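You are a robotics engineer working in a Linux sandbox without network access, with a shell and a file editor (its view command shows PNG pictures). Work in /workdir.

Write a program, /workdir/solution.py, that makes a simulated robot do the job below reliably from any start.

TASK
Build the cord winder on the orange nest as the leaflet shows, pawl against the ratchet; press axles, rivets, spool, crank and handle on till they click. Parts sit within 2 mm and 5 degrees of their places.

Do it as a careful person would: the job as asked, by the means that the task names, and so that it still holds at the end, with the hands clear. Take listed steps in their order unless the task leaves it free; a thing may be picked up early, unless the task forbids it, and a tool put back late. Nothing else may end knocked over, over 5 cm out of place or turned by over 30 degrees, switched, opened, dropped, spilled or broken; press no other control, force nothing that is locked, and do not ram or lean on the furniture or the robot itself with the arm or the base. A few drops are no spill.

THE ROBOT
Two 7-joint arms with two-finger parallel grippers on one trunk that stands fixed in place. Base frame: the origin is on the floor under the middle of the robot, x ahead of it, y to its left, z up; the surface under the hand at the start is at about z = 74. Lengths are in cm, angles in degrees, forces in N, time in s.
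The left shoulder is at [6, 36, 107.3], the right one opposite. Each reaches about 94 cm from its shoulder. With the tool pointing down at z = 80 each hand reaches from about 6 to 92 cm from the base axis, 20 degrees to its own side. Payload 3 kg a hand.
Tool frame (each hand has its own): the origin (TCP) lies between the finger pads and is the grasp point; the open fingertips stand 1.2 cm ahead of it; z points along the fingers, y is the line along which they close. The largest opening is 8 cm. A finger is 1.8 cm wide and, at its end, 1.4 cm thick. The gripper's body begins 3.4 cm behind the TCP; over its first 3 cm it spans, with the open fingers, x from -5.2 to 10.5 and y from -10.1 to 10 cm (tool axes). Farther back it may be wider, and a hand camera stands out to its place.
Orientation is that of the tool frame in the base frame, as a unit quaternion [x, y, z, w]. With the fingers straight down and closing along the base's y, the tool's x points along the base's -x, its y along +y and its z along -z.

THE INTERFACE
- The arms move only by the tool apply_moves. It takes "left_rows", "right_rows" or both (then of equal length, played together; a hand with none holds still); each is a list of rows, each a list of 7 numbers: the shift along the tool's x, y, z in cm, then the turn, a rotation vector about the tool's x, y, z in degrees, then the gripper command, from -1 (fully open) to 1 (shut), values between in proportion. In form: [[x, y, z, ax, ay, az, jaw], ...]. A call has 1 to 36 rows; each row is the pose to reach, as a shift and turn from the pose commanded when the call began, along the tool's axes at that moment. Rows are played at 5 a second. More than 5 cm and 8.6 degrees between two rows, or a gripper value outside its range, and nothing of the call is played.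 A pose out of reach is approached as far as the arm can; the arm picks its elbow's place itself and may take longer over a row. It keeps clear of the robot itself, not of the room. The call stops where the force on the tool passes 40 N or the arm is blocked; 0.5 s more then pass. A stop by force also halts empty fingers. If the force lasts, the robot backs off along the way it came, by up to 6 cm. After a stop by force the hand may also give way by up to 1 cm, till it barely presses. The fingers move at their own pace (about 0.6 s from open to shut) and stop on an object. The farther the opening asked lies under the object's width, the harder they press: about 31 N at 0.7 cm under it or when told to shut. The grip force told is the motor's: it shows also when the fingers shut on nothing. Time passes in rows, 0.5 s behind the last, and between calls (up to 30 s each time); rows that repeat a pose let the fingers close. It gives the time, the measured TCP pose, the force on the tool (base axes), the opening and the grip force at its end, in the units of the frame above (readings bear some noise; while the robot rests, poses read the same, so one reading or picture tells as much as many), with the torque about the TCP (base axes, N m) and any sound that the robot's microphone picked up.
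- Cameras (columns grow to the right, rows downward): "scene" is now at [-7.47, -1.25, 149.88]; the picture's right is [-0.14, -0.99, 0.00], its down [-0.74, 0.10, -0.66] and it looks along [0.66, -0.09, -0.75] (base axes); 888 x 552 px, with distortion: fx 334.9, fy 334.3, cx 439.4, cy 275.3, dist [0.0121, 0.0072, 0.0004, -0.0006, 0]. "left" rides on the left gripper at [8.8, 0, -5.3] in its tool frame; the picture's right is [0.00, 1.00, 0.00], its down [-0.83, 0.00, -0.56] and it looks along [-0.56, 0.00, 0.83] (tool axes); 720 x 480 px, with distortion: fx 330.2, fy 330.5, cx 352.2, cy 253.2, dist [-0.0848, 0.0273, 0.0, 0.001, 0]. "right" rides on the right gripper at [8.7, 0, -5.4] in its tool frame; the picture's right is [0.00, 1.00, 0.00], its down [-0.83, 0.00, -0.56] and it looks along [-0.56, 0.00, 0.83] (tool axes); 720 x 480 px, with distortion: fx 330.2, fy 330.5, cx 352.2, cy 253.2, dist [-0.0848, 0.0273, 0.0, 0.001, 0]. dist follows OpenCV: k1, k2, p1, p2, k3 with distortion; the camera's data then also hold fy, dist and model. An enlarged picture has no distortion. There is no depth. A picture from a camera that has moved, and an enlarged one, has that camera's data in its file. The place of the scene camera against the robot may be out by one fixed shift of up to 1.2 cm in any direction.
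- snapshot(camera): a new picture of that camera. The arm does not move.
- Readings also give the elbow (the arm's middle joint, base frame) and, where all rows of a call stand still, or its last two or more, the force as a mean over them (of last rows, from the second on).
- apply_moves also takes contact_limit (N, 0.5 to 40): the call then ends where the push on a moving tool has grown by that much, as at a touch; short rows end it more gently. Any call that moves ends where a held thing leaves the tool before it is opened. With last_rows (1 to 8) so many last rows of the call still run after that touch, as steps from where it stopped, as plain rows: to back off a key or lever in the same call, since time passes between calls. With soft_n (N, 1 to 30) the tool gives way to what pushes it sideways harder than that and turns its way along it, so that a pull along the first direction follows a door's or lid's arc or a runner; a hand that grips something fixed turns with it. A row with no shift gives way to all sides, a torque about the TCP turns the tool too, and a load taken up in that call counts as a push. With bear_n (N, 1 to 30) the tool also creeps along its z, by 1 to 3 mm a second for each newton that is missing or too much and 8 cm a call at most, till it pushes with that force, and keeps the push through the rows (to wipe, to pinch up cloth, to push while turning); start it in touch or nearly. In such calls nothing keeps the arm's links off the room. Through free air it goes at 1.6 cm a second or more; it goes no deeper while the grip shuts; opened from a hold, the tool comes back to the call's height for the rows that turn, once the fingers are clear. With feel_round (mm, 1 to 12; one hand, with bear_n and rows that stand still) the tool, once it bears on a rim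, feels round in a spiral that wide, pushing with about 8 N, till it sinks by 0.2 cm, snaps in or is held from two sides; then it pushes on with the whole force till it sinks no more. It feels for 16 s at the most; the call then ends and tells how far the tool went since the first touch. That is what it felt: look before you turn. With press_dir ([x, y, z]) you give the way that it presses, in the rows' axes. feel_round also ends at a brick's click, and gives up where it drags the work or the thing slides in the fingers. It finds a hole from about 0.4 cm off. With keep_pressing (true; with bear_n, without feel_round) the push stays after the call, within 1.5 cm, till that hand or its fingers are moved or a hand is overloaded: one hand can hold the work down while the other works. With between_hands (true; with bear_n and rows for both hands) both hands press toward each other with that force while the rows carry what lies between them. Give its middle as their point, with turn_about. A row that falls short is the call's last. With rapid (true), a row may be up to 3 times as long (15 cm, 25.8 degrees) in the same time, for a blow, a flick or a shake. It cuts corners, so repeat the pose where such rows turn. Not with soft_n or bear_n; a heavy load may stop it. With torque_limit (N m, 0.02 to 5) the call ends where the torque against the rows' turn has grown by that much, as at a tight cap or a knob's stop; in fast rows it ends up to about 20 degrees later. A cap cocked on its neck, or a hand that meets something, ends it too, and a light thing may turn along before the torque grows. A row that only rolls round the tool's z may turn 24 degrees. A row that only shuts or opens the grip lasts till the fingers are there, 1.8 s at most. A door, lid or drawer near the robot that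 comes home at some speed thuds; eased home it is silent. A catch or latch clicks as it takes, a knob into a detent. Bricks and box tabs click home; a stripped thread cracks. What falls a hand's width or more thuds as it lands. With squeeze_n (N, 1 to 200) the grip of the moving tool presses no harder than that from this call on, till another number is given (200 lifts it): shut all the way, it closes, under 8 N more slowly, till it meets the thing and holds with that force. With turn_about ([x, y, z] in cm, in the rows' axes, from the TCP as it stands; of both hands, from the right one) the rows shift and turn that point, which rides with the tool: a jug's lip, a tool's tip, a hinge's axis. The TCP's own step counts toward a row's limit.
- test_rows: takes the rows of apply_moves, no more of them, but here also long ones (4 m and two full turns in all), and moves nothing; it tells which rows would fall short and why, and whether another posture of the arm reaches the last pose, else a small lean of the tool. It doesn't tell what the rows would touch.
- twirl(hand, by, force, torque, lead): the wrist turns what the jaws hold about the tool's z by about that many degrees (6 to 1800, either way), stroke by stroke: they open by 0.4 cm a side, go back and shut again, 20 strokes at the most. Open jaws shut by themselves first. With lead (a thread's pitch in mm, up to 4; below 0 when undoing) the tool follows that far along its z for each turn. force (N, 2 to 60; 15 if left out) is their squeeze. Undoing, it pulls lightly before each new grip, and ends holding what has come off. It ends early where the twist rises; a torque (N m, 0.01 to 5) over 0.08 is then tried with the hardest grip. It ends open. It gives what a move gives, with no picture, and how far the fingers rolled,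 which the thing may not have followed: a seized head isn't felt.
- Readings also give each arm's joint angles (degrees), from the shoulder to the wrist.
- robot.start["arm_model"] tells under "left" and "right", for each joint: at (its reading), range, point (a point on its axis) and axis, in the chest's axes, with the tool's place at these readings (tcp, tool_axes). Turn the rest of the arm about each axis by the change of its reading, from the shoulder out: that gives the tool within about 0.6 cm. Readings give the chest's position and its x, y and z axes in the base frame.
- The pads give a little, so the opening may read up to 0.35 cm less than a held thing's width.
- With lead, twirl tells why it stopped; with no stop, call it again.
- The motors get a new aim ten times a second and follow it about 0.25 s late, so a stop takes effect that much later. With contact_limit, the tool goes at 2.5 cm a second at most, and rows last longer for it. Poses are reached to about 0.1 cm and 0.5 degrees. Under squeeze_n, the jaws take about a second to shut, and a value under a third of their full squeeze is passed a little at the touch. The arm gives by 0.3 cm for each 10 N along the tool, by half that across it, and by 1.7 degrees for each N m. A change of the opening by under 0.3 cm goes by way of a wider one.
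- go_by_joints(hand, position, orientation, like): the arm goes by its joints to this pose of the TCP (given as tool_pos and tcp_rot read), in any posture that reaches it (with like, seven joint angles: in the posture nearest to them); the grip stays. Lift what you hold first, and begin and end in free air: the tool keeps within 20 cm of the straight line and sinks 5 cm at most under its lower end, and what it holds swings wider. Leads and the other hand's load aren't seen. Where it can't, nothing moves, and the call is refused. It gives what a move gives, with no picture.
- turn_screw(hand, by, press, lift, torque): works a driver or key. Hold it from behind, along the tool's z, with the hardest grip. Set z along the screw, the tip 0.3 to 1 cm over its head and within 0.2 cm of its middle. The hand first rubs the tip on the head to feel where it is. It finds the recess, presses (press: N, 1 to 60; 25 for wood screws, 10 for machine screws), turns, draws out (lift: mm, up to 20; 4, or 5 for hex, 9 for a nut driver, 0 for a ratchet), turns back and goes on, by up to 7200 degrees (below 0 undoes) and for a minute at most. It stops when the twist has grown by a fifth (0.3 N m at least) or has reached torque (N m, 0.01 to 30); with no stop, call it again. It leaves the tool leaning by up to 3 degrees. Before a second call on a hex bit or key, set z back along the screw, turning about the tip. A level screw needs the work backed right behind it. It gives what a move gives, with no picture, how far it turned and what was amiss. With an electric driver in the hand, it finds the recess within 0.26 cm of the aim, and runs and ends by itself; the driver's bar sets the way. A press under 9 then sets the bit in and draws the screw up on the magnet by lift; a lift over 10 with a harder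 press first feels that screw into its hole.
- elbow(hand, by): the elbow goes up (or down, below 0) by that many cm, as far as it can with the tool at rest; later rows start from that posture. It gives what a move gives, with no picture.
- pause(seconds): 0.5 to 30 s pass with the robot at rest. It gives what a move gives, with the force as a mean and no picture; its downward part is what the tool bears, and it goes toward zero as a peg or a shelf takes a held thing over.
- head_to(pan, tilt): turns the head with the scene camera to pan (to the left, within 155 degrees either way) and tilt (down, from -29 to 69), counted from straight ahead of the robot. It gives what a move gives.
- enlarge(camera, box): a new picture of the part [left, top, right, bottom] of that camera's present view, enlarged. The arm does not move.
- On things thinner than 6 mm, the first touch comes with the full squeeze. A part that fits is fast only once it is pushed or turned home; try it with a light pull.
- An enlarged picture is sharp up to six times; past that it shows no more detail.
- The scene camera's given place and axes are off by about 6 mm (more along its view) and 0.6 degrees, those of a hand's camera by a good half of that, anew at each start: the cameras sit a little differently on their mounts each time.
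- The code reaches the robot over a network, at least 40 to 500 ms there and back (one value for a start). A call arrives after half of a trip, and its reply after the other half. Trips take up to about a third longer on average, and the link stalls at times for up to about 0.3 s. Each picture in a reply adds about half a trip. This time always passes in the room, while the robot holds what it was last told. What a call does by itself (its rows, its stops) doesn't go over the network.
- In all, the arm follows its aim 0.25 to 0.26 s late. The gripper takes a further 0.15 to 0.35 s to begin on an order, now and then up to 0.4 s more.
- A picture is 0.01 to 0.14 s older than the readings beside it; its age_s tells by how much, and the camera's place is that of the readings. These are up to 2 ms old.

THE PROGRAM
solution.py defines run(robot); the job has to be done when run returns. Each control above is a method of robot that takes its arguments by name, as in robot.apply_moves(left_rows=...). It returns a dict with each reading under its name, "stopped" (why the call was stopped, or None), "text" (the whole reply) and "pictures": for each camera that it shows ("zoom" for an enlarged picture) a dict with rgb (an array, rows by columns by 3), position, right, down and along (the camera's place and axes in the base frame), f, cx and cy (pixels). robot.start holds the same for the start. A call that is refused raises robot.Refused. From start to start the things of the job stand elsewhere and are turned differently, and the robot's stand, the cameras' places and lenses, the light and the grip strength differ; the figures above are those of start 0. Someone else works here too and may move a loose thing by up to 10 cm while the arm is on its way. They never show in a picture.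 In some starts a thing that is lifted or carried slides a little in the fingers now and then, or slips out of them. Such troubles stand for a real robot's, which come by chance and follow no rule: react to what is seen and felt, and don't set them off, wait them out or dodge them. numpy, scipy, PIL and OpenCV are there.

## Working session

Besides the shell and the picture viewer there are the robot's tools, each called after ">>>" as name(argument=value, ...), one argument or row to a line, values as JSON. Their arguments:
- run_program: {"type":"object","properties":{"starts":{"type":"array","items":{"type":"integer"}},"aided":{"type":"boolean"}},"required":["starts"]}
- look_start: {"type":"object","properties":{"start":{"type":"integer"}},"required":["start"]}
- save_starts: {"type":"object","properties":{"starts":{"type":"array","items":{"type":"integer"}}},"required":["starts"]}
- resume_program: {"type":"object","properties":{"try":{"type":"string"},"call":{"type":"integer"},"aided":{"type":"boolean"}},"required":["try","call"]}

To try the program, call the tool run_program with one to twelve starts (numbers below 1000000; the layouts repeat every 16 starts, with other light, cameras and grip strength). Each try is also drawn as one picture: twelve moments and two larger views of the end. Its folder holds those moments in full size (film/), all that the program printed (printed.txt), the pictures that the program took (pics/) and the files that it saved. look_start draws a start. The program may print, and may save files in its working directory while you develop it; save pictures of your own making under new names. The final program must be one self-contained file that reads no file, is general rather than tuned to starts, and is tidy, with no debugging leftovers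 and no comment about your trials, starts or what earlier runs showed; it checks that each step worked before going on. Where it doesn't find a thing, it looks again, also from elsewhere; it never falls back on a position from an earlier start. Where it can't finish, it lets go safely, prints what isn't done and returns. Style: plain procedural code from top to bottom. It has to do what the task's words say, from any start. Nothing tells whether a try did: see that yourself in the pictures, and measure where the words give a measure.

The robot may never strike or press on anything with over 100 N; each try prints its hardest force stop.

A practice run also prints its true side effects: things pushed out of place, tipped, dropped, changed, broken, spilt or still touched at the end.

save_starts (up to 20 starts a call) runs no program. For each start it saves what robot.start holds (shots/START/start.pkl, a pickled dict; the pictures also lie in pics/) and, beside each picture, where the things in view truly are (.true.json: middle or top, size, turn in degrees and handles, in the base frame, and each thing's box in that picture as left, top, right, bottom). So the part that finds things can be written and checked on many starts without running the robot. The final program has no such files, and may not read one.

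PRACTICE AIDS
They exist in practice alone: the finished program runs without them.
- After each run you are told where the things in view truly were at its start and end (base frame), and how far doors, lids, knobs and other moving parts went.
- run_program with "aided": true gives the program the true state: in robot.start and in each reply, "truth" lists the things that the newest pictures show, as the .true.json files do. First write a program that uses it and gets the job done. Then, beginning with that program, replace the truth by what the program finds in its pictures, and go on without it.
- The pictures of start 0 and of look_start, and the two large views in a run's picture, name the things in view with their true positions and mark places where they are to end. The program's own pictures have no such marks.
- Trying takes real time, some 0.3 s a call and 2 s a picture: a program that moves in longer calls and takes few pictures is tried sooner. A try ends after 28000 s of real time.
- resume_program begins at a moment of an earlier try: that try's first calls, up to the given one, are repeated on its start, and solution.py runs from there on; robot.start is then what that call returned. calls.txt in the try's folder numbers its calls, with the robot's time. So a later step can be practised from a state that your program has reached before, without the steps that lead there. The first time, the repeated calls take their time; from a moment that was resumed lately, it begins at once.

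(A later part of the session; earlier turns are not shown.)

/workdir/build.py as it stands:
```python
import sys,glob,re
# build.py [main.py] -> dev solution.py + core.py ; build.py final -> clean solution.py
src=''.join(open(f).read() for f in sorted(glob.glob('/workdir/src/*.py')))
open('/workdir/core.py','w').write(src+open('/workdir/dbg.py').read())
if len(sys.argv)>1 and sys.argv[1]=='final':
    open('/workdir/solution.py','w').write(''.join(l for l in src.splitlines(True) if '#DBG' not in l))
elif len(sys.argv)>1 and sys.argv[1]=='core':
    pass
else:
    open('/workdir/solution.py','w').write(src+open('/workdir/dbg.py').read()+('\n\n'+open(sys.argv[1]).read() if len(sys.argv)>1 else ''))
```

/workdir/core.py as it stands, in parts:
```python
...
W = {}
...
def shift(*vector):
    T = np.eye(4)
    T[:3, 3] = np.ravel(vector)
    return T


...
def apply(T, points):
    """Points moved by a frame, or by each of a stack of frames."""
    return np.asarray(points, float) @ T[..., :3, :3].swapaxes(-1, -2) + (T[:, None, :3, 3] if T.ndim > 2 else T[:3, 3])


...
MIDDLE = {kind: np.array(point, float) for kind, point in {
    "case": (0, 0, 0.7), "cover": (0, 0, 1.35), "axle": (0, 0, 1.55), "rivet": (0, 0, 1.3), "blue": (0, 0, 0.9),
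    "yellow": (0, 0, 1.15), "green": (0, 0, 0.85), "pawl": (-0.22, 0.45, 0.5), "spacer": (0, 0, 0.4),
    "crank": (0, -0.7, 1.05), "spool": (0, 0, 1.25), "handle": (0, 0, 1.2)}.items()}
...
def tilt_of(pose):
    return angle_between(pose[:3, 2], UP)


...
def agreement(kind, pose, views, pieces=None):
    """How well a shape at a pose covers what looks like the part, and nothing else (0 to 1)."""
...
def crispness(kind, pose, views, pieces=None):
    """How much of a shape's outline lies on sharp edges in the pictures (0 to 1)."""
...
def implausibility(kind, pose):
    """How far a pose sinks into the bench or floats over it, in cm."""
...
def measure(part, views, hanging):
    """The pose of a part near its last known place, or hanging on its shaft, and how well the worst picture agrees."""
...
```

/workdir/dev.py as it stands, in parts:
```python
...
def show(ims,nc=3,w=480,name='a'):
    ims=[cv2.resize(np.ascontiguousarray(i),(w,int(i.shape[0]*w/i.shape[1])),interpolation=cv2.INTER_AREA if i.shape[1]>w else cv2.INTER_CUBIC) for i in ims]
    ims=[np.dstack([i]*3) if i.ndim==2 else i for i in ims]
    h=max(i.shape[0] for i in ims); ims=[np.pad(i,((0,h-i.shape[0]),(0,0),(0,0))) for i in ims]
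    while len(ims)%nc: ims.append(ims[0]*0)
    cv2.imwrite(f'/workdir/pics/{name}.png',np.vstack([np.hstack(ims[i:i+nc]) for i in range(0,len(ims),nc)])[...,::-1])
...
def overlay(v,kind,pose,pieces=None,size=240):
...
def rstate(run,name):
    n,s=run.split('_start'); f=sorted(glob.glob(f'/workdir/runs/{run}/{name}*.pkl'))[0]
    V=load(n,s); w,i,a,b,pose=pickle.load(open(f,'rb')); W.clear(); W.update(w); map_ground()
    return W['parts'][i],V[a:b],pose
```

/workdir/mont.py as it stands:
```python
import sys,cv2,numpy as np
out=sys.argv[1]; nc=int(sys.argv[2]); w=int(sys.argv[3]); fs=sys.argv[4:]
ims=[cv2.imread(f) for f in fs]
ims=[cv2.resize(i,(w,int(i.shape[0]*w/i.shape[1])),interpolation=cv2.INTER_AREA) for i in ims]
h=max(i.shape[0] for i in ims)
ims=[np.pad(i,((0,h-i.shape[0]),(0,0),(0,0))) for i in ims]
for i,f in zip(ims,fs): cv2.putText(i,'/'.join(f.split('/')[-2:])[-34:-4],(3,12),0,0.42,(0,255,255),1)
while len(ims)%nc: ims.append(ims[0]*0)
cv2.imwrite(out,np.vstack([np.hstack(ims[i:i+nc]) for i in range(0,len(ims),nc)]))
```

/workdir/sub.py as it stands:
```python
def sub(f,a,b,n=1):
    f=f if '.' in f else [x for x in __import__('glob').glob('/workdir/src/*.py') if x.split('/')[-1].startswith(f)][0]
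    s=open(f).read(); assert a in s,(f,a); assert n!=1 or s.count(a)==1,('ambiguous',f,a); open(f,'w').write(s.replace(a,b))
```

```bash
cd /workdir; cp final_v3.py solution.py; cut -c1-230 runs/038_start156/log.txt | grep -v merits | head -50; ls runs/038_start156 | head -40; cat src/50_grips.py
```

```text
[ 665   874 v0] travel left [47.95, 17.78, 95.71] miss [ 0.01  0.07 -0.04] [ 26  -5   0 144 -11  40  50] w 8.0  
[ 666   876 v0] travel left [43.97, 38.02, 103.97] miss [-0.03  0.02 -0.03] [ -2 -27   0 151   0  56  -2] w 8.0  
[ 667   879 v0] travel left [45.65, 19.72, 98.22] miss [ 0.   -0.01 -0.03] [ 24 -15   0 151 -17  39  40] w 8.0  
[ 668   880 v0] travel left [47.36, 1.44, 92.53] miss [ 0.04 -0.06 -0.01] [ 41   7  -1 137 -33  23  70] w 8.0  
[ 670   883 v1] travel left [53.43, -4.48, 94.57] miss [-0.04 -0.   -0.  ] [ 43  21   0 109 -10  50  98] w 8.0  
[ 673   886 v2] travel left [58.11, 1.51, 96.05] miss [ 0.02  0.01 -0.01] [29 25  3 98  5 66 29] w 8.0  
[ 675   890 v3] travel left [59.47, 11.51, 97.75] miss [0.04 0.01 0.  ] [ 25  12   0 116   0  51  24] w 8.0  
[ 678   894 v4] travel left [51.34, -8.42, 93.89] miss [0.07 0.08 0.  ] [ 44  23   0 107   0  49  44] w 8.0  
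[ 681   897 v5] travel left [55.57, 5.29, 95.5] miss [-0.04 -0.07  0.04] [ 28  13   3 118   0  47 -17] w 8.0  
[ 684   902 v6] travel left [60.43, 10.47, 93.98] miss [-0.06 -0.03  0.01] [ 19  17   3 117  15  44 -88] w 8.0  
[ 686   906 v7] travel left [69.0, 5.13, 93.11] miss [ 0.01 -0.04  0.01] [  22   43    1   72   10   76 -140] w 8.0  
[ 689   910 v8] travel left [57.32, 11.45, 98.03] miss [-0.02 -0.05  0.02] [  23    9    2  120    0   50 -153] w 8.0  
[ 693   913 v9] travel left [44.04, 37.97, 103.98] miss [ 0.04 -0.03 -0.02] [ -4 -27   1 151   0  56  -3] w 8.0  
[ 694   918 v9] travel right [45.65, -18.26, 98.27] miss [ 0.01 -0.   -0.03] [ 25 -14   0 150 -16  39  41] w 7.98  
[ 695   920 v9] travel right [47.26, 1.53, 92.52] miss [-0.02  0.03  0.01] [ 44   9  -1 133 -32  25  71] w 7.98  
[ 697   923 v10] travel right [53.84, 7.45, 94.53] miss [-0.04 -0.03 -0.03] [ 45  24  -1 103  -9  52  99] w 7.98  
[ 700   926 v11] travel right [58.25, 1.51, 96.05] miss [ 0.02  0.01 -0.01] [32 28  1 93  6 68 31] w 7.98  
[ 702   930 v12] travel right [59.6, -8.5, 97.74] miss [ 0.04  0.   -0.01] [ 29  14  -2 113   0  51  26] w 7.98  
[ 705   933 v13] travel right [51.39, 11.43, 93.91] miss [ 0.03 -0.02  0.02] [ 46  26   0 101   0  51  46] w 7.98  
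[ 708   937 v14] travel right [55.79, -2.47, 95.49] miss [ 0.04 -0.01  0.03] [ 32  16   2 114   0  48 -15] w 7.98  
[ 710   941 v15] travel right [60.59, -7.49, 93.92] miss [ 0.01  0.06 -0.05] [ 23  19   1 114  16  44 -86] w 7.98  
[ 713   946 v16] travel right [69.09, -2.25, 93.1] miss [ 0.    0.02 -0.  ] [  23   47    3   66   10   78 -137] w 7.98  
[ 716   949 v17] travel right [57.43, -8.48, 98.04] miss [-0.01  0.07  0.03] [  24   11    3  117   -1   51 -151] w 7.98  
[ 719   953 v18] travel right [44.0, -38.01, 103.98] miss [ 0.   -0.01 -0.02] [ -3 -27   0 151   0  56  -3] w 7.98  
[ 720   958 v18] calib 58 rms mm 0.145 [-0.009 -0.159  0.046 -0.31  -0.097 -0.147 -0.02  -0.435  0.098  0.162  0.447 -0.097 -0.02  -0.005 -0.005  0.046]
[ 720   958 v18] calib 59 rms mm 0.147 [-0.009 -0.161  0.047 -0.311 -0.097 -0.145 -0.023 -0.456  0.096  0.12   0.451 -0.093 -0.02  -0.006 -0.007  0.045]
[ 721   958 v18] travel left [38.9, 33.45, 97.18] miss [-0.08 -0.04 -0.01] [  4 -30   0 165   0  45   4] w 8.0  
[ 723   961 v19] travel left [39.0, 11.56, 97.22] miss [0.02 0.07 0.03] [ 35 -15   1 151   0  43  36] w 8.0  
[ 726   965 v20] travel left [58.94, 11.57, 97.19] miss [-0.04  0.08 -0.  ] [ 28  12  -3 117   1  49  23] w 8.0  
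[ 728   968 v21] travel left [58.99, 33.36, 97.13] miss [ 0.01 -0.13 -0.06] [  3   4   0 129   0  46   2] w 8.0  
[ 733   972 v22] travel left [70.97, 33.51, 97.21] miss [-0.01  0.02  0.02] [   0   18    2  112   -2   36 -175] w 8.0  
[ 736   979 v23] travel left [71.0, 11.56, 97.17] miss [ 0.02  0.07 -0.02] [  20   25    1  101   -7   42 -153] w 8.0  
[ 738   983 v24] travel left [52.98, 11.5, 97.22] miss [-0.    0.01  0.03] [  24    0    4  136  -11   32 -142] w 8.0  
[ 741   987 v25] travel left [53.03, 33.54, 97.15] miss [ 0.05  0.05 -0.04] [   5   -8   -2  149   -1   28 -175] w 8.0  
[ 745   990 v26] travel left [44.04, 38.02, 103.95] miss [ 0.04  0.02 -0.04] [ -3 -27   0 151   0  56  -3] w 8.0  
[ 745   996 v26] travel right [38.97, -30.5, 97.18] miss [-0.01  0.01 -0.01] [  8 -30   0 164   0  45   9] w 7.98  
[ 748   998 v27] travel right [38.92, -8.46, 97.12] miss [-0.06  0.05 -0.07] [ 38 -11   1 148   0  43  39] w 7.98  
[ 750  1001 v28] travel right [59.01, -8.48, 97.18] miss [ 0.03  0.03 -0.01] [ 27  14   0 114   0  50  27] w 7.98  
[ 753  1005 v29] travel right [58.96, -30.55, 97.18] miss [-0.02 -0.04 -0.01] [ 13   4  -7 128   0  46   5] w 7.98  
[ 756  1008 v30] travel right [70.95, -30.5, 97.23] miss [-0.03  0.01  0.04] [   2   18    3  112   -3   37 -172] w 7.98  
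[ 758  1014 v31] travel right [71.01, -8.39, 97.19] miss [ 0.03  0.12 -0.  ] [  26   27   -2   97   -5   43 -152] w 7.98  
[ 761  1017 v32] travel right [52.94, -8.47, 97.21] miss [-0.04  0.04  0.02] [  31    3    0  133  -11   33 -139] w 7.98  
[ 763  1021 v33] travel right [52.92, -30.56, 97.17] miss [-0.06 -0.05 -0.02] [   5   -8    1  148   -2   27 -171] w 7.98  
[ 782  1024 v34] FOUND spool 0.94 blue 0.96 green 0.92 yellow 0.93 handle 0.98 spacer 0.95 spacer 0.93 cover 0.90 crank 0.81 pawl 0.92 rivet 0.93 rivet 0.92 rivet 0.92 rivet 0.91 axle MISSING
[ 791  1024 v34] travel right [44.04, -37.94, 104.04] miss [0.04 0.06 0.05] [ -3 -27   0 151   0  56  -3] w 7.98  
[ 793  1047 v34] travel left [51.15, 3.63, 87.52] miss [0.04 0.03 0.  ] [ 37  16  -2 135 -14  16  34] w 8.0  
[ 796  1051 v35] travel left [59.81, 3.03, 91.75] miss [-0.03  0.04 -0.03] [ 29  24   2 108  -1  46 -87] w 8.0  
[ 800  1056 v36] travel left [66.02, -2.53, 87.53] miss [-0.02  0.05  0.01] [  30   51    2   66   -1   75 -176] w 8.0  
[ 802  1061 v37] CASE [-0.005 -0.044  0.   ] 0.16 0.95 0.97 TRUTH d [ 0.04 -0.   -0.01] tilt 0.0/0 yaw -89.8/-90.0
[ 802  1061 v37] CHECKPOINT s3 call 119
calls.txt
crash.pkl
film
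film.png
log.txt
o059_near_axle.jpg
o059_near_axle.pkl
o065_near_axle.jpg
o065_near_axle.pkl
o084_near_axle.jpg
o084_near_axle.pkl
o087_near_pawl.jpg
o087_near_pawl.pkl
o090_hand_pawl.jpg
o090_hand_pawl.pkl
o093_near_axle.jpg
o093_near_axle.pkl
o099_near_axle.jpg
o099_near_axle.pkl
o116_near_axle.jpg
o116_near_axle.pkl
o122_near_axle.jpg
o122_near_axle.pkl
o141_near_axle.jpg
o141_near_axle.pkl
o147_near_axle.jpg
o147_near_axle.pkl
o166_near_axle.jpg
o166_near_axle.pkl
o172_near_axle.jpg
o172_near_axle.pkl
o189_near_axle.jpg
o189_near_axle.pkl
pics
printed.txt
s3.pkl
solution.py
views.pkl


# ---------------------------------------------------------------- ways to hold a part

# Where the pads can bear on each part: the place of an upright line, the width there, the line's ends, the yaws.
ANY = range(0, 360, 15)
LEANS = [*range(-180, 180, 15), *(side * lean for side in (-1, 1) for lean in (22, 38, 52, 69, 111, 128))]
SECTIONS = {
    "case": [((x, 0), 5.8, 0, 0.95, (0, 180)) for x in (-3, 0, 3)] + [(at, 1.0, 1.2, 3.3, ANY) for at in POSTS],
    "cover": [((x, 0), 5.8, 0, 2.7, (0, 180)) for x in (-6, -3, 0, 3, 6)],
    "axle": [((0, 0), 0.6, 0.9, 3.25, ANY), ((0, 0), 1.1, 0.7, 0.85, ANY)],
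    "rivet": [((0, 0), 1.28, 1.0, 1.75, ANY), ((0, 0), 0.44, 0.1, 1.0, ANY)],
    "blue": [((0, 0), 1.4, 0.6, 3.6, ANY), ((0, 0), 4.76, 0.15, 0.45, ANY)],
    "yellow": [((0, 0), 1.4, 1.3, 3.6, ANY), ((0, 0), 3.56, 0.15, 0.45, ANY)],
    "green": [((0, 0), 4.18, 0.75, 1.25, ANY), ((0, 0), 2.08, 0.05, 0.7, ANY)],
    "pawl": [((0, 0), 1.3, 0, 1.3, (*ANY, 23, 35.2, 203, 215.2))],
    "spacer": [((0, 0), 1.2, 0, 0.8, ANY)],
    "crank": [((0, 0), 2.16, 0, 1.6, (*ANY, 9, -9, 171, 189)), ((0, -1.25), 4.66, 1.1, 1.6, (0, 8, -8, 180, 188, 172)),
              (CRANK_PIN, 0.56, 1.9, 2.6, ANY)],
    "spool": [((0, 0), 4.4, 1.2, 2.4, ANY)],
    "handle": [((0, 0), 1.8, 0, 2.1, ANY)],
}
DEPTHS = (0.3, 0.75, 0.95)
ASIDES = (0, -0.3, 0.3, -0.55, 0.55)
TURN_STEP = {"blue": PITCH["blue"], "green": PITCH["green"], "yellow": 180, "case": 360,
             "cover": 360, "pawl": 360, "crank": 360}
TOPPLES_AT = {"axle": 0, "rivet": 0, "spacer": 40, "crank": 30, "pawl": 38, "handle": 20, "case": 20, "cover": 20}


def spins(angles):
    return np.array([spin(angle) for angle in angles])


def inside_pad(x, z):
    """How far points lie within the outline of a pad."""
    return 0.45 - np.hypot(np.maximum(abs(x) - 0.45, 0), np.maximum(abs(z - 0.15) - 0.6, 0))


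@lru_cache(2)
def grips_of(kind):
    """The ways to hold a part; "G" holds poses of the tool in the frame of the part, one for each yaw."""
    grips, depths = [], DEPTHS + (0.15, 0.45, 0.6, 0.85) * int(SIZE[kind] < 2.2)
    for at, width, low, high, yaws in SECTIONS[kind]:
        axis, round_it = np.outer(np.linspace(low, high, 20), UP), shift(*at, 0) @ spins(yaws)
        main = np.hypot(*at) < (4 if width > 5 else 1)
        for lean in LEANS if SIZE[kind] < 5 else range(-45, 46, 15):
            offsets = [(aside, 0.75) for aside in ASIDES] if lean % 180 == 0 else [(0, depth) for depth in depths]
            for aside, depth in offsets:
                for height in np.arange(low - 1.3, high + 1.3, 0.1 if lean % 90 == 0 or high - low < 1.5 else 0.2):
                    G = tool_frame([0, 0, height], 0, lean) @ shift(aside, 0, -depth)
                    x, _, z = apply(inverse(G), axis).T
                    length = np.clip(inside_pad(x, z) / 0.4, 0, 1).mean() * (high - low)
                    if length > min(0.17, 0.8 * (high - low)):
                        cost = 0.5 / min(length, 1.4) + 0.1 * np.hypot(*at)
                        cost += 0.05 * abs(z.mean() - 0.3) + 0.2 * abs(x.mean())
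                        cost = min(cost, 1.8 + cost / 9) + 1.2 * (length < min(0.25, 0.8 * (high - low)))
                        cost += 4 * abs(aside)
                        firm = main and length > 0.3 and depth in DEPTHS and lean % 15 == 0 and aside == 0
                        grips.append({"G": round_it @ G, "width": width, "firm": firm, "cost": cost})
    for yaw, roll, depth, aside in product((-90, 90), (84, 90, 96), (0.75, 0.85, 0.95), ASIDES) if kind in SLIM else ():
        G = shift(0, 0, HEIGHT[kind] / 2) @ turn([0, roll, 0]) @ tool_frame([0, aside, depth], yaw)
        grips.append({"G": spins(ANY) @ G, "width": HEIGHT[kind] + 0.04, "cost": 2 + depth + 4 * abs(aside),
                      "firm": False})
    return grips


def fits_hand(kind, grip):
    """For each yaw of a grip, whether only the pads touch the part."""
    if "fits" not in grip:
        frames = np.linalg.inv(grip["G"][:1] if kind in ROUND else grip["G"])
        x, y, z = apply(frames, SKIN[kind][::1 + len(SKIN[kind]) // 2500]).transpose(2, 0, 1)
        beyond = abs(y) - grip["width"] / 2
        pads = (inside_pad(x, np.maximum(z, 0)) > -0.13) & (beyond > 0.04 + 0.26 * (z < -1)) & (beyond < 3)
        grip["fits"] = np.broadcast_to(~pads.any(1) & (z.min(1) > -3.1), len(grip["G"]))
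    return grip["fits"]


def lean_cost(T):
    """The cost of tool poses for leaning; no hand comes in flatter than 50 degrees."""
    return np.where(T[..., 2, 2] < -0.64, (np.degrees(np.arccos(np.clip(-T[..., 2, 2], -1, 1))) / 40) ** 2, np.inf)


def arm_cost(hand, T):
    """The cost of tool poses for a long reach and for a wrist wound far round."""
    spare, roll = np.minimum(reach_left(hand, T), reach_left(hand, shift(0, 0, 5) @ T)), abs(bearings(hand, T)[1] + 45)
    possible = (spare > 0.8) & (roll < 152) & ((T[..., 1, 3] - W["nest"][1, 3]) * SIDE[hand] > -20)
    return np.where(possible, 0.8 / np.maximum(spare, 0.1) + 0.3 * (roll / 150) ** 4, np.inf)


def room_cost(T, openings, room):
    """The cost of a stack of tool poses for leaving the gripper little room."""
    cost = np.full(len(T), np.inf)
    own = np.vstack([side for opening in openings for side in fingers(FINGER_SKIN, opening)])
    body = headroom(apply(T, BODY_SKIN), room[0.8])
    left = np.flatnonzero(body > 0.22)
    left = left[headroom(apply(T[left] @ shift(0, 0, -1.5), own), room[0.1]) > 0.1]
    points = apply(T[left], own)
    for margin, price in ((0.1, 1.5), (0.2, 0.6), (0.4, 0.15), (0.8, 0)):
        over = headroom(points, room[margin])
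        cost[left] = np.where(over > 0.08, np.minimum(cost[left], price + np.maximum(0.2 - over, 0) * 3), cost[left])
    return cost + np.maximum(0.45 - body, 0) * 6


def workable(hand, T):
    """Whether an arm can take a tool pose and draw back from it."""
    return all(posture(hand, pose, 5) is not None for pose in (T, T @ shift(0, 0, -4), shift(0, 0, 6) @ T))


def cheapest(hand, poses, costs, bound=np.inf):
    """The cost and the pose of the cheapest of some tool poses that is workable."""
    for k in np.argsort(costs)[:8]:
        if costs[k] < bound and workable(hand, poses[k]):
            return costs[k], poses[k]
    return np.inf, None


def pick_costs(part, grip, room):
    """For each hand the cost of taking a part up at each yaw of a grip, and the openings on the way in."""
    T = part["pose"] @ grip["G"]
    arms = {hand: arm_cost(hand, T) + lean_cost(T) for hand in SIDE}
    cost, openings = np.full(len(T), np.inf), np.full(len(T), min(grip["width"] + 1.4, 8))
    left = np.flatnonzero((np.minimum(*arms.values()) < np.inf) & (abs(T[:, 2, 1]) < 0.6))
    if len(left):
        cost[left] = room_cost(T[left], (grip["width"], openings[0]), room)
        left = left[cost[left] > 0.4]
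        narrow = room_cost(T[left], (grip["width"], grip["width"] + 0.6), room) + 0.4
        openings[left[narrow < cost[left]]] = grip["width"] + 0.6
        cost[left] = np.minimum(cost[left], narrow)
    if cost.min() < np.inf:
        cost[~fits_hand(part["kind"], grip)] = np.inf
    for tried in part["tried"]:
        offset = inverse(shift(middle_of(part)) @ tried) @ T
        cost += 0.8 * ((np.linalg.norm(offset[:, :3, 3], axis=1) < 0.35) & (abs(offset[:, 1, 1]) > 0.94)
                       & (offset[:, 2, 2] > 0.98))
    return {hand: grip["cost"] + cost + arms[hand] for hand in SIDE}, openings


def seat_costs(T, width, room):
    """For each hand the cost of a stack of tool poses in which a part is to be seated."""
    cost = room_cost(T, (width, width + 0.7), room) + 1.5 * lean_cost(T)
    return {hand: cost + arm_cost(hand, T) for hand in SIDE}


def best_over_turns(kind, costs):
    """The costs for the yaws of a grip, where the part may be turned on its seat."""
    if kind == "yellow":
        return np.minimum(costs, np.roll(costs, len(costs) // 2))
    return np.full(len(costs), costs.min()) if kind in ROUND else costs


def promising(part, room, further):
    """The grips of a part that leave room for the gripper's corners, in the order of the least that each can cost."""
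    grips = grips_of(part["kind"])
    index = np.repeat(np.arange(len(grips)), [len(grip["G"]) for grip in grips])
    T = part["pose"] @ np.vstack([grip["G"] for grip in grips])
    halves = np.array([grip["width"] / 2 for grip in grips])[index]
    left = np.flatnonzero((T[:, 2, 2] < -0.64) & (abs(T[:, 2, 1]) < 0.6))
    tips = [(x, side * y, z, side) for x, z in PAD[:10] for y in (0, 1.7) for side in (-1, 1)]
    for *point, side in tips + [(*corner, 0) for corner in np.vstack(BODY[:4])]:
        points = T[left, :3] @ np.r_[point, 1] + T[left, :3, 1] * (side * halves[left, None])
        left = left[points[:, 2] > room[0.1 if side else 0.8][cells(points)] + 0.08]
    leans = np.full(len(grips), np.inf)
    np.minimum.at(leans, index[left], lean_cost(T[left]) + np.minimum(*(arm_cost(hand, T[left]) for hand in SIDE)))
    ranked = [(grip["cost"] + lean + further(grip), grip) for grip, lean in zip(grips, leans) if lean < np.inf]
    return sorted([entry for entry in ranked if entry[0] < np.inf], key=lambda entry: entry[0])


def plan_direct(part, seat, room):
    """The best way to take a part straight to its seat, or None."""
    best = {"cost": 4.5}
    for least, grip in promising(part, room, lambda grip: 1.5 * lean_cost(grip["G"][0]) if grip["firm"] else np.inf):
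        if least >= best["cost"]:
            break
        picks, openings = pick_costs(part, grip, room)
        if min(costs.min() for costs in picks.values()) < best["cost"]:
            for hand, costs in seat_costs(seat @ grip["G"], grip["width"], room).items():
                costs = picks[hand] + best_over_turns(part["kind"], costs)
                k = costs.argmin()
                if costs[k] < best["cost"] and workable(hand, part["pose"] @ grip["G"][k]):
                    best = dict(grip, cost=costs[k], hand=hand, G=grip["G"][k], opening=openings[k], direct=True)
    return best if "hand" in best else None


def free_spots(size, room):
    """The middles of three bare stretches of table that both hands reach, the best first."""
    bare = np.uint8(room[0.1][::3, ::3] < W["table"] + 0.05)
    space = cv2.distanceTransform(bare, cv2.DIST_L2, 3) * 0.3
    x, y = 20 + 0.3 * np.arange(bare.shape[0])[:, None], 0.3 * np.arange(bare.shape[1]) - 75
    nest = W["nest"][:3, 3]
    away = np.hypot(x - nest[0] + 14, y - nest[1] / 2)
    worth = np.minimum(space - size, 4) - 0.06 * away - np.maximum(away - 14, 0) - 9 * (x - size < nest[0] - 30)
    spots = []
    for _ in range(3):
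        row, column = np.unravel_index(worth.argmax(), worth.shape)
        spots.append([x[row, 0], y[column], W["table"]])
        worth[np.hypot(x - x[row], y - y[column]) < 5] = -np.inf
    return np.array(spots)


def from_above(kind, G):
    """A grip on the spacer, whose ends are alike, taken as coming from above."""
    return shift(0, 0, HEIGHT[kind]) @ turn([180, 0, 0]) @ G if kind == "spacer" and G[2, 2] > 0 else G


def release_pose(kind, G, width):
    """The cost and the tool pose over the table's origin for letting a part go so that it ends upright, if it can."""
    G = from_above(kind, G)
    tilts = np.arange(0, angle_between(G[:3, 2], -UP) + 4, 3.3)
    poses = np.tile(np.eye(4), (len(tilts), 1, 1))
    axis = unit(np.cross(G[:3, 2], -UP) + 1e-9 * G[:3, 1])
    poses[:, :3, :3] = Rotation.from_rotvec(np.outer(tilts, axis), degrees=True).as_matrix()
    lowest, tips, body = (apply(poses, points)[..., 2].min(1) for points in (
        np.vstack(SHAPE[kind]), apply(G, np.vstack(fingers(np.vstack(FINGER), width + 1))), apply(G, np.vstack(BODY))))
    fall = np.maximum(lowest - np.minimum(tips - 0.12, body - 0.5), 0)
    upright = (tilts <= TOPPLES_AT.get(kind, 10)) & (fall < (0.01 if kind in ("axle", "rivet") else 0.4))
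    costs = lean_cost(poses @ G) + np.minimum(tilts, 45) / 40 + 4 * fall + 12 * ~upright
    k = costs.argmin()
    return costs[k], shift(-apply(poses[k], MIDDLE[kind]) * [1, 1, 0] + (fall - lowest)[k] * UP) @ poses[k] @ G


def release_costs(part, G, width, room, spots):
    """The tool poses for letting a part go at some spots, and their costs for each hand."""
    kind = part["kind"]
    cost, T = release_pose(kind, G, width)
    T = np.vstack([shift(spot) @ spins(ANY) @ T for spot in spots])
    poses, topples = T @ inverse(G), cost > 12
    under = cells(apply(poses, SKIN[kind][::9]))
    cost = cost + np.repeat(0.4 * np.arange(3) + (np.linalg.norm((spots - middle_of(part))[:, :2], axis=1) < 2.5),
                            len(ANY))
    cost += 0.6 * (room[0.8][under].max(1) > W["table"] + 0.1)
    if topples:
        beyond = room[1.5][cells(apply(poses, np.outer(np.arange(3, 12), UP)))]
        cost += 2 * (beyond > W["table"] + 0.3).mean(1) + 0.2 * np.cos(np.radians([*ANY] * 3) + 2.4 * part["lifts"])
    elif kind not in ROUND:
        cost += (np.array([wrap(heading(pose) - heading(W["nest"])) for pose in poses]) / 110) ** 2
    cost = np.where(room[0.4][under].max(1) < W["table"] + 0.1, cost + room_cost(T, (width + 1,), room), np.inf)
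    return T, {hand: cost + arm_cost(hand, T) for hand in SIDE}


def plan_shifting(part, room, bound):
    """The best way to take a part up and to set it down in a free place, or None."""
    kind, best = part["kind"], {"cost": bound}
    spots = free_spots(SIZE[kind], room)
    for least, grip in promising(part, room, lambda grip: 0):
        if least >= best["cost"]:
            break
        if "release" not in grip:
            grip["release"] = min(release_pose(kind, G, grip["width"])[0]
                                  for G in grip["G"][::24 if kind in ROUND else 6])
        if least + grip["release"] < best["cost"]:
            picks, openings = pick_costs(part, grip, room)
            for hand, costs in picks.items():
                k = costs.argmin()
                if costs[k] + grip["release"] < best["cost"]:
                    poses, releases = release_costs(part, grip["G"][k], grip["width"], room, spots)
                    cost = costs[k] + cheapest(hand, poses, releases[hand], best["cost"] - costs[k])[0]
                    if cost < best["cost"] and workable(hand, part["pose"] @ grip["G"][k]):
                        best = dict(grip, cost=cost, hand=hand, G=grip["G"][k], opening=openings[k])
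    return best if "hand" in best else None


# ---------------------------------------------------------------- from one hand to the other

@cache
def side_view_of_gripper():
    """A map of the distance from the gripper in the tool's x-z plane, in cells of 0.5 mm, and its outline."""
    solid = np.zeros((1200, 1200), np.uint8)
    for piece, margin in zip(FINGER + BODY, [0, 0, 0.1] + [0.2] * len(BODY)):
        grown = piece + margin * np.sign(piece - piece.mean(0))
        cv2.fillConvexPoly(solid, cv2.convexHull(np.int32(np.round(grown[:, [0, 2]] * 20 + 600))), 1)
    edge = (cv2.findContours(solid, cv2.RETR_LIST, cv2.CHAIN_APPROX_NONE)[0][0][:, 0] - 600) / 20
    edge = np.vstack([edge[edge[:, 1] > -1][::3], edge[edge[:, 1] <= -1][::14]])
    return cv2.distanceTransform(1 - solid, cv2.DIST_L2, 5) / 20, np.insert(edge, 1, 0, axis=1)


def taking_grips(kind, seat, room):
    """For each hand, the grips in which it could use a part that it is given: costs, tool poses and widths."""
    rows = {hand: [] for hand in SIDE}
    for grip in grips_of(kind):
        if grip["firm"] and grip["G"][0, 2, 2] < -0.85 and grip["cost"] < 1.6 and fits_hand(kind, grip).any():
            standing = release_pose(kind, grip["G"][0], grip["width"])[0] + 2.5
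            for hand, costs in seat_costs(seat @ grip["G"], grip["width"], room).items():
                costs = grip["cost"] + np.minimum(best_over_turns(kind, costs), standing)
                rows[hand] += [(cost, G, grip["width"])
                               for cost, G, fits in zip(costs, grip["G"], fits_hand(kind, grip)) if fits]
    return {hand: [np.array(column) for column in zip(*rows[hand])] for hand in SIDE}


def second_grip(G, takers, side_view):
    """The cost, tool pose and width of the best grip that leaves room for a gripper at G, with parallel fingers."""
    (costs, poses, widths), (distance, edge) = takers, side_view
    left = np.flatnonzero(abs(poses[:, :3, 1] @ G[:3, 1]) > 0.988)
    gaps = np.full(len(left), np.inf)
    for own, other in ((0, 0), (0, 3), (3, 0)):
        points = apply(shift(0, 0, own) @ inverse(G) @ poses[left] @ shift(0, 0, -other), edge)
        index = np.clip(np.int32(points * 20 + 600.5), 0, 1199)
        gaps = np.minimum(gaps, distance[index[..., 2], index[..., 0]].min(1))
    costs = np.where(gaps > 0.2, costs[left] + 0.3 / np.clip(gaps, 0.1, 0.8), np.inf)
    return (costs.min(), poses[left[costs.argmin()]], widths[left[costs.argmin()]]) if len(left) else (np.inf, G, 0)


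def plan_handover(part, seat, room):
    """The best way to take a part up so that the other hand can take it over, or None."""
    takers, side_view, best = taking_grips(part["kind"], seat, room), side_view_of_gripper(), {"cost": 10}
    floor = min(takers[hand][0].min() for hand in SIDE) + 0.37
    for least, grip in promising(part, room, lambda grip: floor):
        if least >= best["cost"]:
            break
        picks, openings = pick_costs(part, grip, room)
        for hand, costs in picks.items():
            k = costs.argmin()
            if costs[k] + floor < best["cost"]:
                cost = costs[k] + second_grip(grip["G"][k], takers[OTHER[hand]], side_view)[0]
                if cost < best["cost"] and workable(hand, part["pose"] @ grip["G"][k]):
                    best = dict(grip, cost=cost, hand=hand, G=grip["G"][k], opening=openings[k])
    return best if "hand" in best else None


def meeting_pose(hand, own, other, spot):
    """The pose of a part in which two hands can hold it in the given grips, each from its own side."""
    apart, best = swing(other[:3, 2] - own[:3, 2], [0, SIDE[hand], 0]), (np.inf, None)
    for angle in range(0, 360, 15):
        pose = turn([0, angle, 0]) @ apart
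        tools = np.array([pose @ own, pose @ other])
        if tools[:, 2, 2].max() < 0.2 and tools[:, 0, 2].min() > -0.2:
            lowest = apply(tools, gripper_skin(4))[..., 2].min()
            pose = shift(max(spot[0], 48), np.clip(spot[1], -8, 8), spot[2] + max(8 - lowest, 12)) @ pose
            joints = [posture(name, pose @ G @ shift(0, 0, -back), 14)
                      for name, G in ((hand, own), (OTHER[hand], other))
                      for back in (0, 7)]
            if all(entry is not None for entry in joints):
                strain = sum(((entry[4] / 90) ** 2 + ((entry[6] + 45) / 120) ** 2) for entry in joints)
                best = min(best, (strain + pose[2, 3] / 5, pose), key=lambda entry: entry[0])
    if best[1] is None:
        raise Trouble("the hands cannot meet")
    return best[1]
```

```bash
cd /workdir && grep -E "LOCATE|FOUND|TROUBLE|merits axle|PLAN|plan" runs/038_start156/log.txt | grep -v "merits" | cut -c1-200 | sed 's/FOUND.*axle/FOUND axle/' | head -40; python3 mont.py pics/a.png 1 1500 runs/038_start156/o0{59,65,84,93}_near_axle.jpg; grep -n "^def plan_nudging" -A75 src/60_handling.py; cat src/33_room.py
```

```text
[ 782  1024 v34] FOUND axle MISSING
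[ 814  1079 v40] FOUND axle MISSING
[ 889  1150 v56] FOUND axle 0.54
[ 907  1184 v59] LOCATE axle 0.2 [ 62.11 -23.98  75.19] 0 TRUTH d [  3.21 -23.68  -0.4 ] tilt 0.0/1 yaw -90.0/-13.0
[ 921  1201 v62] FOUND axle 0.68
[ 931  1216 v65] LOCATE axle 0.39 [65.79 15.9  75.34] 91 TRUTH d [ 0.08  0.04 -0.4 ] tilt 91.4/96 yaw 22.0/-71.0
[1009  1285 v81] FOUND axle 0.68
[1034  1327 v84] LOCATE axle 0.4 [65.82 15.88 75.3 ] 91 TRUTH d [ 0.08  0.08 -0.42] tilt 90.7/96 yaw 24.0/-71.0
[1051  1345 v87] LOCATE pawl 0.79 [64.29 21.94 75.19] 0 TRUTH d [-0.08 -0.02 -0.06] tilt 0.0/0 yaw 137.4/138.0
[1105  1409 v93] LOCATE axle 0.42 [65.81 15.92 75.35] 91 TRUTH d [ 0.08  0.09 -0.37] tilt 90.8/96 yaw 23.0/-71.0
[1108  1409 v93] TROUBLE Trouble('the axle cannot be gripped where it lies') 
[1125  1432 v96] FOUND axle 0.73
[1136  1446 v99] LOCATE axle 0.41 [65.82 15.87 75.31] 90 TRUTH d [ 0.08  0.07 -0.39] tilt 89.9/96 yaw -155.8/-71.0
[1139  1446 v99] TROUBLE Trouble('the axle cannot be gripped where it lies') 
[1207  1514 v113] FOUND axle 0.67
[1230  1554 v116] LOCATE axle 0.41 [65.81 15.86 75.32] 90 TRUTH d [ 0.06  0.07 -0.37] tilt 89.8/96 yaw -155.4/-71.0
[1233  1554 v116] TROUBLE Trouble('the axle cannot be gripped where it lies') 
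[1249  1577 v119] FOUND axle 0.71
[1260  1592 v122] LOCATE axle 0.41 [65.8  15.88 75.36] 90 TRUTH d [ 0.06  0.08 -0.35] tilt 90.2/96 yaw 24.3/-71.0
[1263  1592 v122] TROUBLE Trouble('the axle cannot be gripped where it lies') 
[1343  1665 v138] FOUND axle 0.68
[1365  1706 v141] LOCATE axle 0.39 [65.77 15.88 75.35] 92 TRUTH d [ 0.07 -0.01 -0.4 ] tilt 91.5/96 yaw 21.0/-71.0
[1367  1706 v141] TROUBLE Trouble('the axle cannot be gripped where it lies') 
[1385  1728 v144] FOUND axle 0.71
[1396  1743 v147] LOCATE axle 0.4 [65.8  15.87 75.32] 91 TRUTH d [ 0.06  0.07 -0.4 ] tilt 90.7/96 yaw 24.1/-71.0
[1399  1743 v147] TROUBLE Trouble('the axle cannot be gripped where it lies') 
[1475  1819 v163] FOUND axle 0.64
[1498  1855 v166] LOCATE axle 0.42 [65.81 15.88 75.31] 89 TRUTH d [ 0.07  0.08 -0.38] tilt 89.5/96 yaw -155.8/-71.0
[1500  1855 v166] TROUBLE Trouble('the axle cannot be gripped where it lies') 
[1517  1877 v169] FOUND axle 0.72
[1529  1892 v172] LOCATE axle 0.45 [65.82 15.86 75.3 ] 89 TRUTH d [ 0.08  0.07 -0.37] tilt 89.2/96 yaw -155.5/-71.0
[1531  1892 v172] TROUBLE Trouble('the axle cannot be gripped where it lies') 
[1612  1960 v186] FOUND axle 0.68
[1638  2001 v189] LOCATE axle 0.4 [65.77 15.95 75.34] 91 TRUTH d [ 0.06  0.09 -0.38] tilt 90.6/96 yaw 22.0/-71.0
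[1641  2001 v189] TROUBLE Trouble('the axle cannot be gripped where it lies') 
[1660  2024 v192] FOUND axle 0.72
287:def plan_nudging(part):
288-    """The best way to push a part with the shut fingertips to where it has more room, or None."""
289-    pose, room, without, best = part["pose"], relief(), relief(part, (0, 0.1, 0.2, 0.4, 0.8)), {"cost": np.inf}
290-    body, middle = apply(pose, SKIN[part["kind"]]), middle_of(part)
291-    floor = body[:, 2].min()
292-    space = cv2.distanceTransform(np.uint8(abs(without[0.1] - floor) < 0.3), cv2.DIST_L2, 3) / 10
293-    core = body + (middle - body) * [0.3, 0.3, 0]
294-    for angle in ANY:
295-        frame = shift(*middle[:2], floor) @ spin(heading(W["nest"]) + angle)
296-        if headroom(core + frame[:3, 0] * 0.8, without[0]) < -0.3:
297-            continue
298-        poses, awkward = fingertip_poses(apply(inverse(frame), body))
299-        away, T = frame[:3, 0], frame @ poses
300-        costs = seat_costs(T, 0, room)
301-        left = np.flatnonzero(np.minimum(*costs.values()) < np.inf)
302-        for length in np.arange(0.8, 15, 0.7):
303-            left = left[room_cost(shift(away * (length + 0.35)) @ T[left], (0,), without) < np.inf]
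304-            if not len(left) or headroom(core + away * length, without[0]) < -0.3:
305-                break
306-            gain = 4 * min(space[cells(middle + away * length)] - SIZE[part["kind"]], 2.5)
307-            gain += np.cos(np.radians(angle) + 2 * part["nudges"])
308-            for hand in SIDE:
309-                cost, start = cheapest(hand, T[left], (costs[hand] + awkward)[left] + 0.1 * length - gain, best["cost"])
310-                if cost < best["cost"]:
311-                    best = dict(cost=cost, hand=hand, T=start, length=length, away=away,
312-                                after=partial(shifted, pose, away))
313-    return best if "hand" in best else None
314-
315-
316-def shifted(pose, away, length):
317-    return shift(away * length) @ pose
318-
319-
320-def drag(part, plan):
321-    """Moves a part over the bench with the shut fingertips, as planned."""
322-    hand, T, away = plan["hand"], plan["T"], plan["away"]
323-    log("DRAG", part["kind"], round(plan["length"], 1), np.round(away, 2), hand, np.round(T[:3, 3], 1), np.round(T[:3, 2], 2))  #DBG
324-    part["nudges"] += 1
325-    park(OTHER[hand], go)
326-    go(hand, T @ shift(0, 0, -4))
327-    set_jaws(hand, 0)
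328-    if creep(hand, T, tries=2, slow_end=True):
329-        move(hand, shift(away * (plan["length"] + 0.3)) @ T, step=0.3, contact_limit=8)
330-        part["pose"] = plan["after"](max((tool(hand) - T)[:3, 3] @ away - 0.3, 0))
331-    move(hand, shift(-0.3 * away) @ tool(hand) @ shift(0, 0, -4), step=0.7)


# ---------------------------------------------------------------- room to move in

def cells(points):
    """Where points lie in the maps of the bench, which have cells of 1 mm."""
    index = np.clip(((points[..., :2] - [19.95, -75.05]) * 10).astype(np.int32), 0, [999, 1499])
    return index[..., 0], index[..., 1]


def map_ground():
    """The heights of the table and of all that is fixed, with both leaflets; the bench ends on the right and behind."""
    nest, ground = W["nest"], np.full((1000, 1500), W["table"], np.float32)
    for piece in [NEST, *TRAYS, *OTHER_KIT, *PINS]:
        corners = apply(nest, piece)
        cv2.fillConvexPoly(ground, cv2.convexHull(np.stack(cells(corners)[::-1], -1)), corners[:, 2].max())
    x, y = 20 + np.arange(1000)[:, None] / 10, np.arange(1500) / 10 - 75
    for board in (W["board"], nest @ OTHER_LEAFLET):
        along, normal, _, foot = board[:3].T
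        slope = foot[2] - ((x - foot[0] + 0.5) * normal[0] + (y - foot[1]) * normal[1]) / normal[2]
        within = abs((x - foot[0]) * along[0] + (y - foot[1]) * along[1]) < 21.6
        ground = np.maximum(ground, np.minimum(slope, W["table"] + 32) * within)
    W["ground"] = np.float32(np.where((y < nest[1, 3] - 57) | (x > nest[0, 3] + 42), 200, ground))


def relief(but=None, margins=(0.1, 0.2, 0.4, 0.8, 1.5), but_kind=None):
    """The heights of everything on the bench, widened by each of the margins."""
    heights = W["ground"].copy()
    for part in W["parts"]:
        if part is not but and part["kind"] != but_kind and part["pose"] is not None and "hand" not in part:
            points = apply(part["pose"], SKIN[part["kind"]])
            np.maximum.at(heights, cells(points), points[:, 2])
    return {margin: cv2.dilate(heights, cv2.getStructuringElement(cv2.MORPH_ELLIPSE, (int(20 * margin) + 1,) * 2))
            for margin in margins}


def headroom(points, heights):
    """How far the lowest of some points stays over a map of heights."""
    return (points[..., 2] - heights[cells(points)]).min(-1)


def bulk(hand):
    """Points on a gripper and on what it holds, in the frame of the tool."""
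    part = held(hand)
    load = [apply(inverse(part["grip"]), SKIN[part["kind"]][::7])] if part else []
    return np.vstack([gripper_skin(width_of(hand))] + load)


def gap_between(points, others):
    return min(cKDTree(others).query(points, distance_upper_bound=6)[0].min(), 6)


def way_is_free(hand, A, B, room):
    """Whether the way by the joints from A to B passes over everything and clear of the other hand."""
    start, end = posture(hand, A, 3), posture(hand, B, 3)
    if start is None or end is None:
        return False
    stations = [start] + route(hand, start, end)
    way = np.vstack([np.linspace(a, b, 3 + int(np.abs(b - a).max() / 6)) for a, b in zip(stations, stations[1:])])
    own, other = bulk(hand)[::2], apply(tool(OTHER[hand]), bulk(OTHER[hand])[::2])
    points = np.vstack([apply(arm_frames(hand, joints)[0], own) for joints in way])
    return headroom(points, room[1.5]) > (2 if held(hand) else 1.2) and gap_between(points, other) > 1.5


def go(hand, T, room=None):
    """Takes a tool to a pose in free air, over whatever is in the way."""
    room, here = room or relief(), W["aim"][hand]
    for rise in (0, 2, 4, 6, 9, 12, 16, 22, 30):
        height = min(here[2, 3], T[2, 3]) + rise
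        A, B = (shift(0, 0, max(height - end[2, 3], 0)) @ end for end in (here, T))
        if way_is_free(hand, A, B, room):
            if A[2, 3] > here[2, 3] + 0.05:
                move(hand, A)
            travel(hand, B)
            if B[2, 3] > T[2, 3] + 0.05:
                travel(hand, T)
            return
    raise Trouble("the hand finds no free way")


def hover(hand, T, room):
    """Takes a tool to the lowest pose over a given one at which it is still clear of everything."""
    T = T.copy()
    while headroom(apply(T, bulk(hand)), room[1.5]) < 2.3 and T[2, 3] < W["table"] + 40:
        T[2, 3] += 0.3
    park(OTHER[hand], go)
    go(hand, T, room)
    return T


def set_jaws(hand, opening):
    """Opens or shuts a gripper where it is."""
    if opening != W["opening"][hand]:
        play(hand, [W["aim"][hand]] * 2, [opening] * 2)
```

View /workdir/pics/a.png

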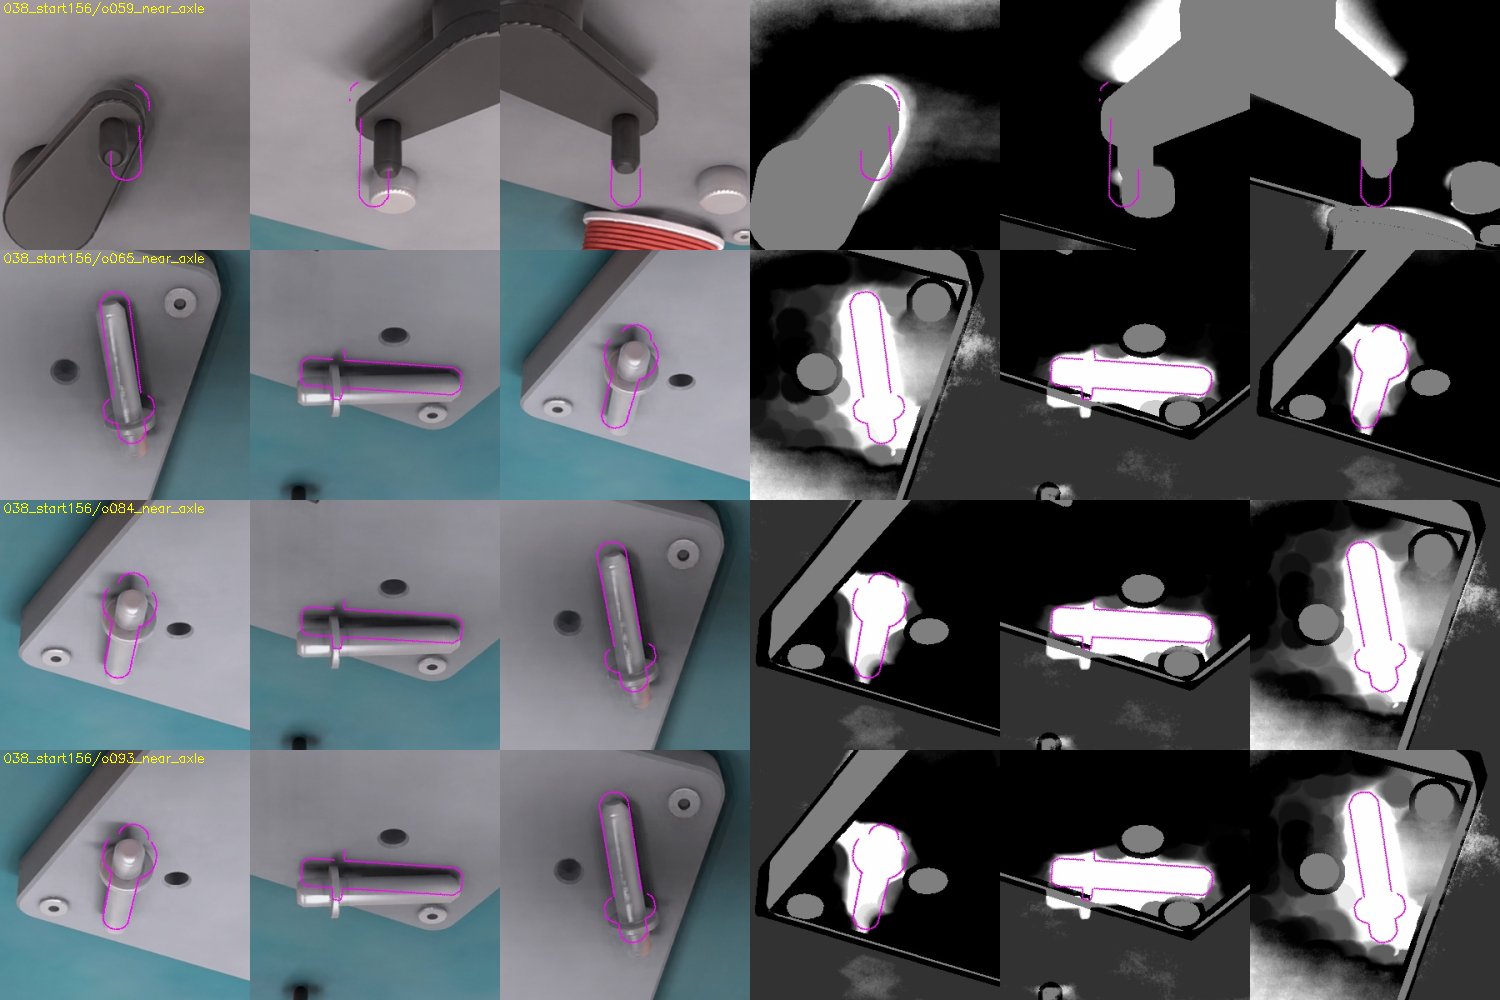

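```bash
cd /workdir && cat > e2.py <<'EOF'
from sub import sub
sub('37','''    rests = drop < 0.25 and implausibility(kind, resting) < 0.1
''','''    sunken = implausibility(kind, pose) > 0.25 and ((resting - pose) @ [*MIDDLE[kind], 1])[2] > 0
    rests = (drop < 0.25 or sunken) and implausibility(kind, resting) < 0.1
''')
EOF
python3 e2.py && python3 build.py core && cat > t11.py <<'EOF'
from dev import *
import sys
core.log=lambda *a:None
mode=sys.argv[1]; ims=[]
for n in ('o065','o084','o093','o141','o172'):
    part,views,pose=rstate('038_start156',n); t=time.time()
    if mode=='old': W['searches']=0
    part['pose']=shift(0,0,0.2)@part['pose'] if n!='o084' else part['pose']
    pose,score=measure(part,views,[])
    c=apply(pose,[0,0,1.71]); fine=part['fine']
    print(mode,n,'score %.2f'%score,'d',(c-[67.3,16.5,75.7]).round(2),'tilt %.1f'%tilt_of(pose),'axis',pose[:3,2].round(2),[ (round(agreement('axle',pose,[v]),2),round(crispness('axle',pose,[v]),2)) for v in fine],'%.0fs'%(time.time()-t),flush=True)
    if n in ('o065','o141'):
        o=[overlay(v,'axle',pose,size=250) for v in fine]; ims+=[x[0] for x in o]+[x[1] for x in o]
show(ims,6,250,'a_'+mode)
EOF
nproc; (timeout 200 python3 t11.py new > /tmp/n.txt 2>&1 &  timeout 200 python3 t11.py old > /tmp/o.txt 2>&1; wait); cat /tmp/n.txt /tmp/o.txt; python3 mont.py pics/a.png 1 1500 pics/a_new.png pics/a_old.png
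```

```text
2
new o065 score 0.65 d [-0.    0.03 -0.05] tilt 96.0 axis [ 0.9   0.41 -0.11] [(np.float64(0.47), np.float64(0.82)), (np.float64(0.54), np.float64(0.94)), (np.float64(0.6), np.float64(0.9))] 0s
new o084 score 0.62 d [ 0.02  0.01 -0.05] tilt 96.0 axis [ 0.91  0.41 -0.11] [(np.float64(0.59), np.float64(0.9)), (np.float64(0.54), np.float64(0.94)), (np.float64(0.47), np.float64(0.78))] 0s
new o093 score 0.64 d [ 0.02  0.   -0.05] tilt 96.0 axis [ 0.9   0.42 -0.11] [(np.float64(0.59), np.float64(0.91)), (np.float64(0.54), np.float64(0.94)), (np.float64(0.46), np.float64(0.81))] 0s
new o141 score 0.65 d [-0.    0.01 -0.05] tilt 96.0 axis [ 0.9   0.41 -0.11] [(np.float64(0.58), np.float64(0.9)), (np.float64(0.53), np.float64(0.95)), (np.float64(0.46), np.float64(0.84))] 0s
new o172 score 0.65 d [ 0.    0.01 -0.05] tilt 96.0 axis [ 0.9   0.41 -0.11] [(np.float64(0.47), np.float64(0.83)), (np.float64(0.53), np.float64(0.95)), (np.float64(0.61), np.float64(0.89))] 0s
old o065 score 0.40 d [ 0.04 -0.08 -0.05] tilt 95.9 axis [ 0.94  0.33 -0.1 ] [(np.float64(0.23), np.float64(0.7)), (np.float64(0.18), np.float64(0.74)), (np.float64(0.15), np.float64(0.65))] 0s
old o084 score 0.40 d [ 0.05 -0.08 -0.05] tilt 95.9 axis [ 0.94  0.31 -0.1 ] [(np.float64(0.13), np.float64(0.67)), (np.float64(0.21), np.float64(0.75)), (np.float64(0.2), np.float64(0.67))] 0s
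old o093 score 0.29 d [ 0.23 -0.07 -0.05] tilt 95.9 axis [ 0.92  0.37 -0.1 ] [(np.float64(0.1), np.float64(0.55)), (np.float64(0.15), np.float64(0.43)), (np.float64(0.27), np.float64(0.58))] 0s
old o141 score 0.40 d [ 0.05 -0.09 -0.05] tilt 95.9 axis [ 0.94  0.33 -0.1 ] [(np.float64(0.13), np.float64(0.67)), (np.float64(0.19), np.float64(0.78)), (np.float64(0.22), np.float64(0.69))] 0s
old o172 score 0.34 d [ 0.06 -0.16 -0.05] tilt 95.9 axis [ 0.95  0.28 -0.1 ] [(np.float64(0.25), np.float64(0.58)), (np.float64(0.17), np.float64(0.7)), (np.float64(0.15), np.float64(0.53))] 0s
```

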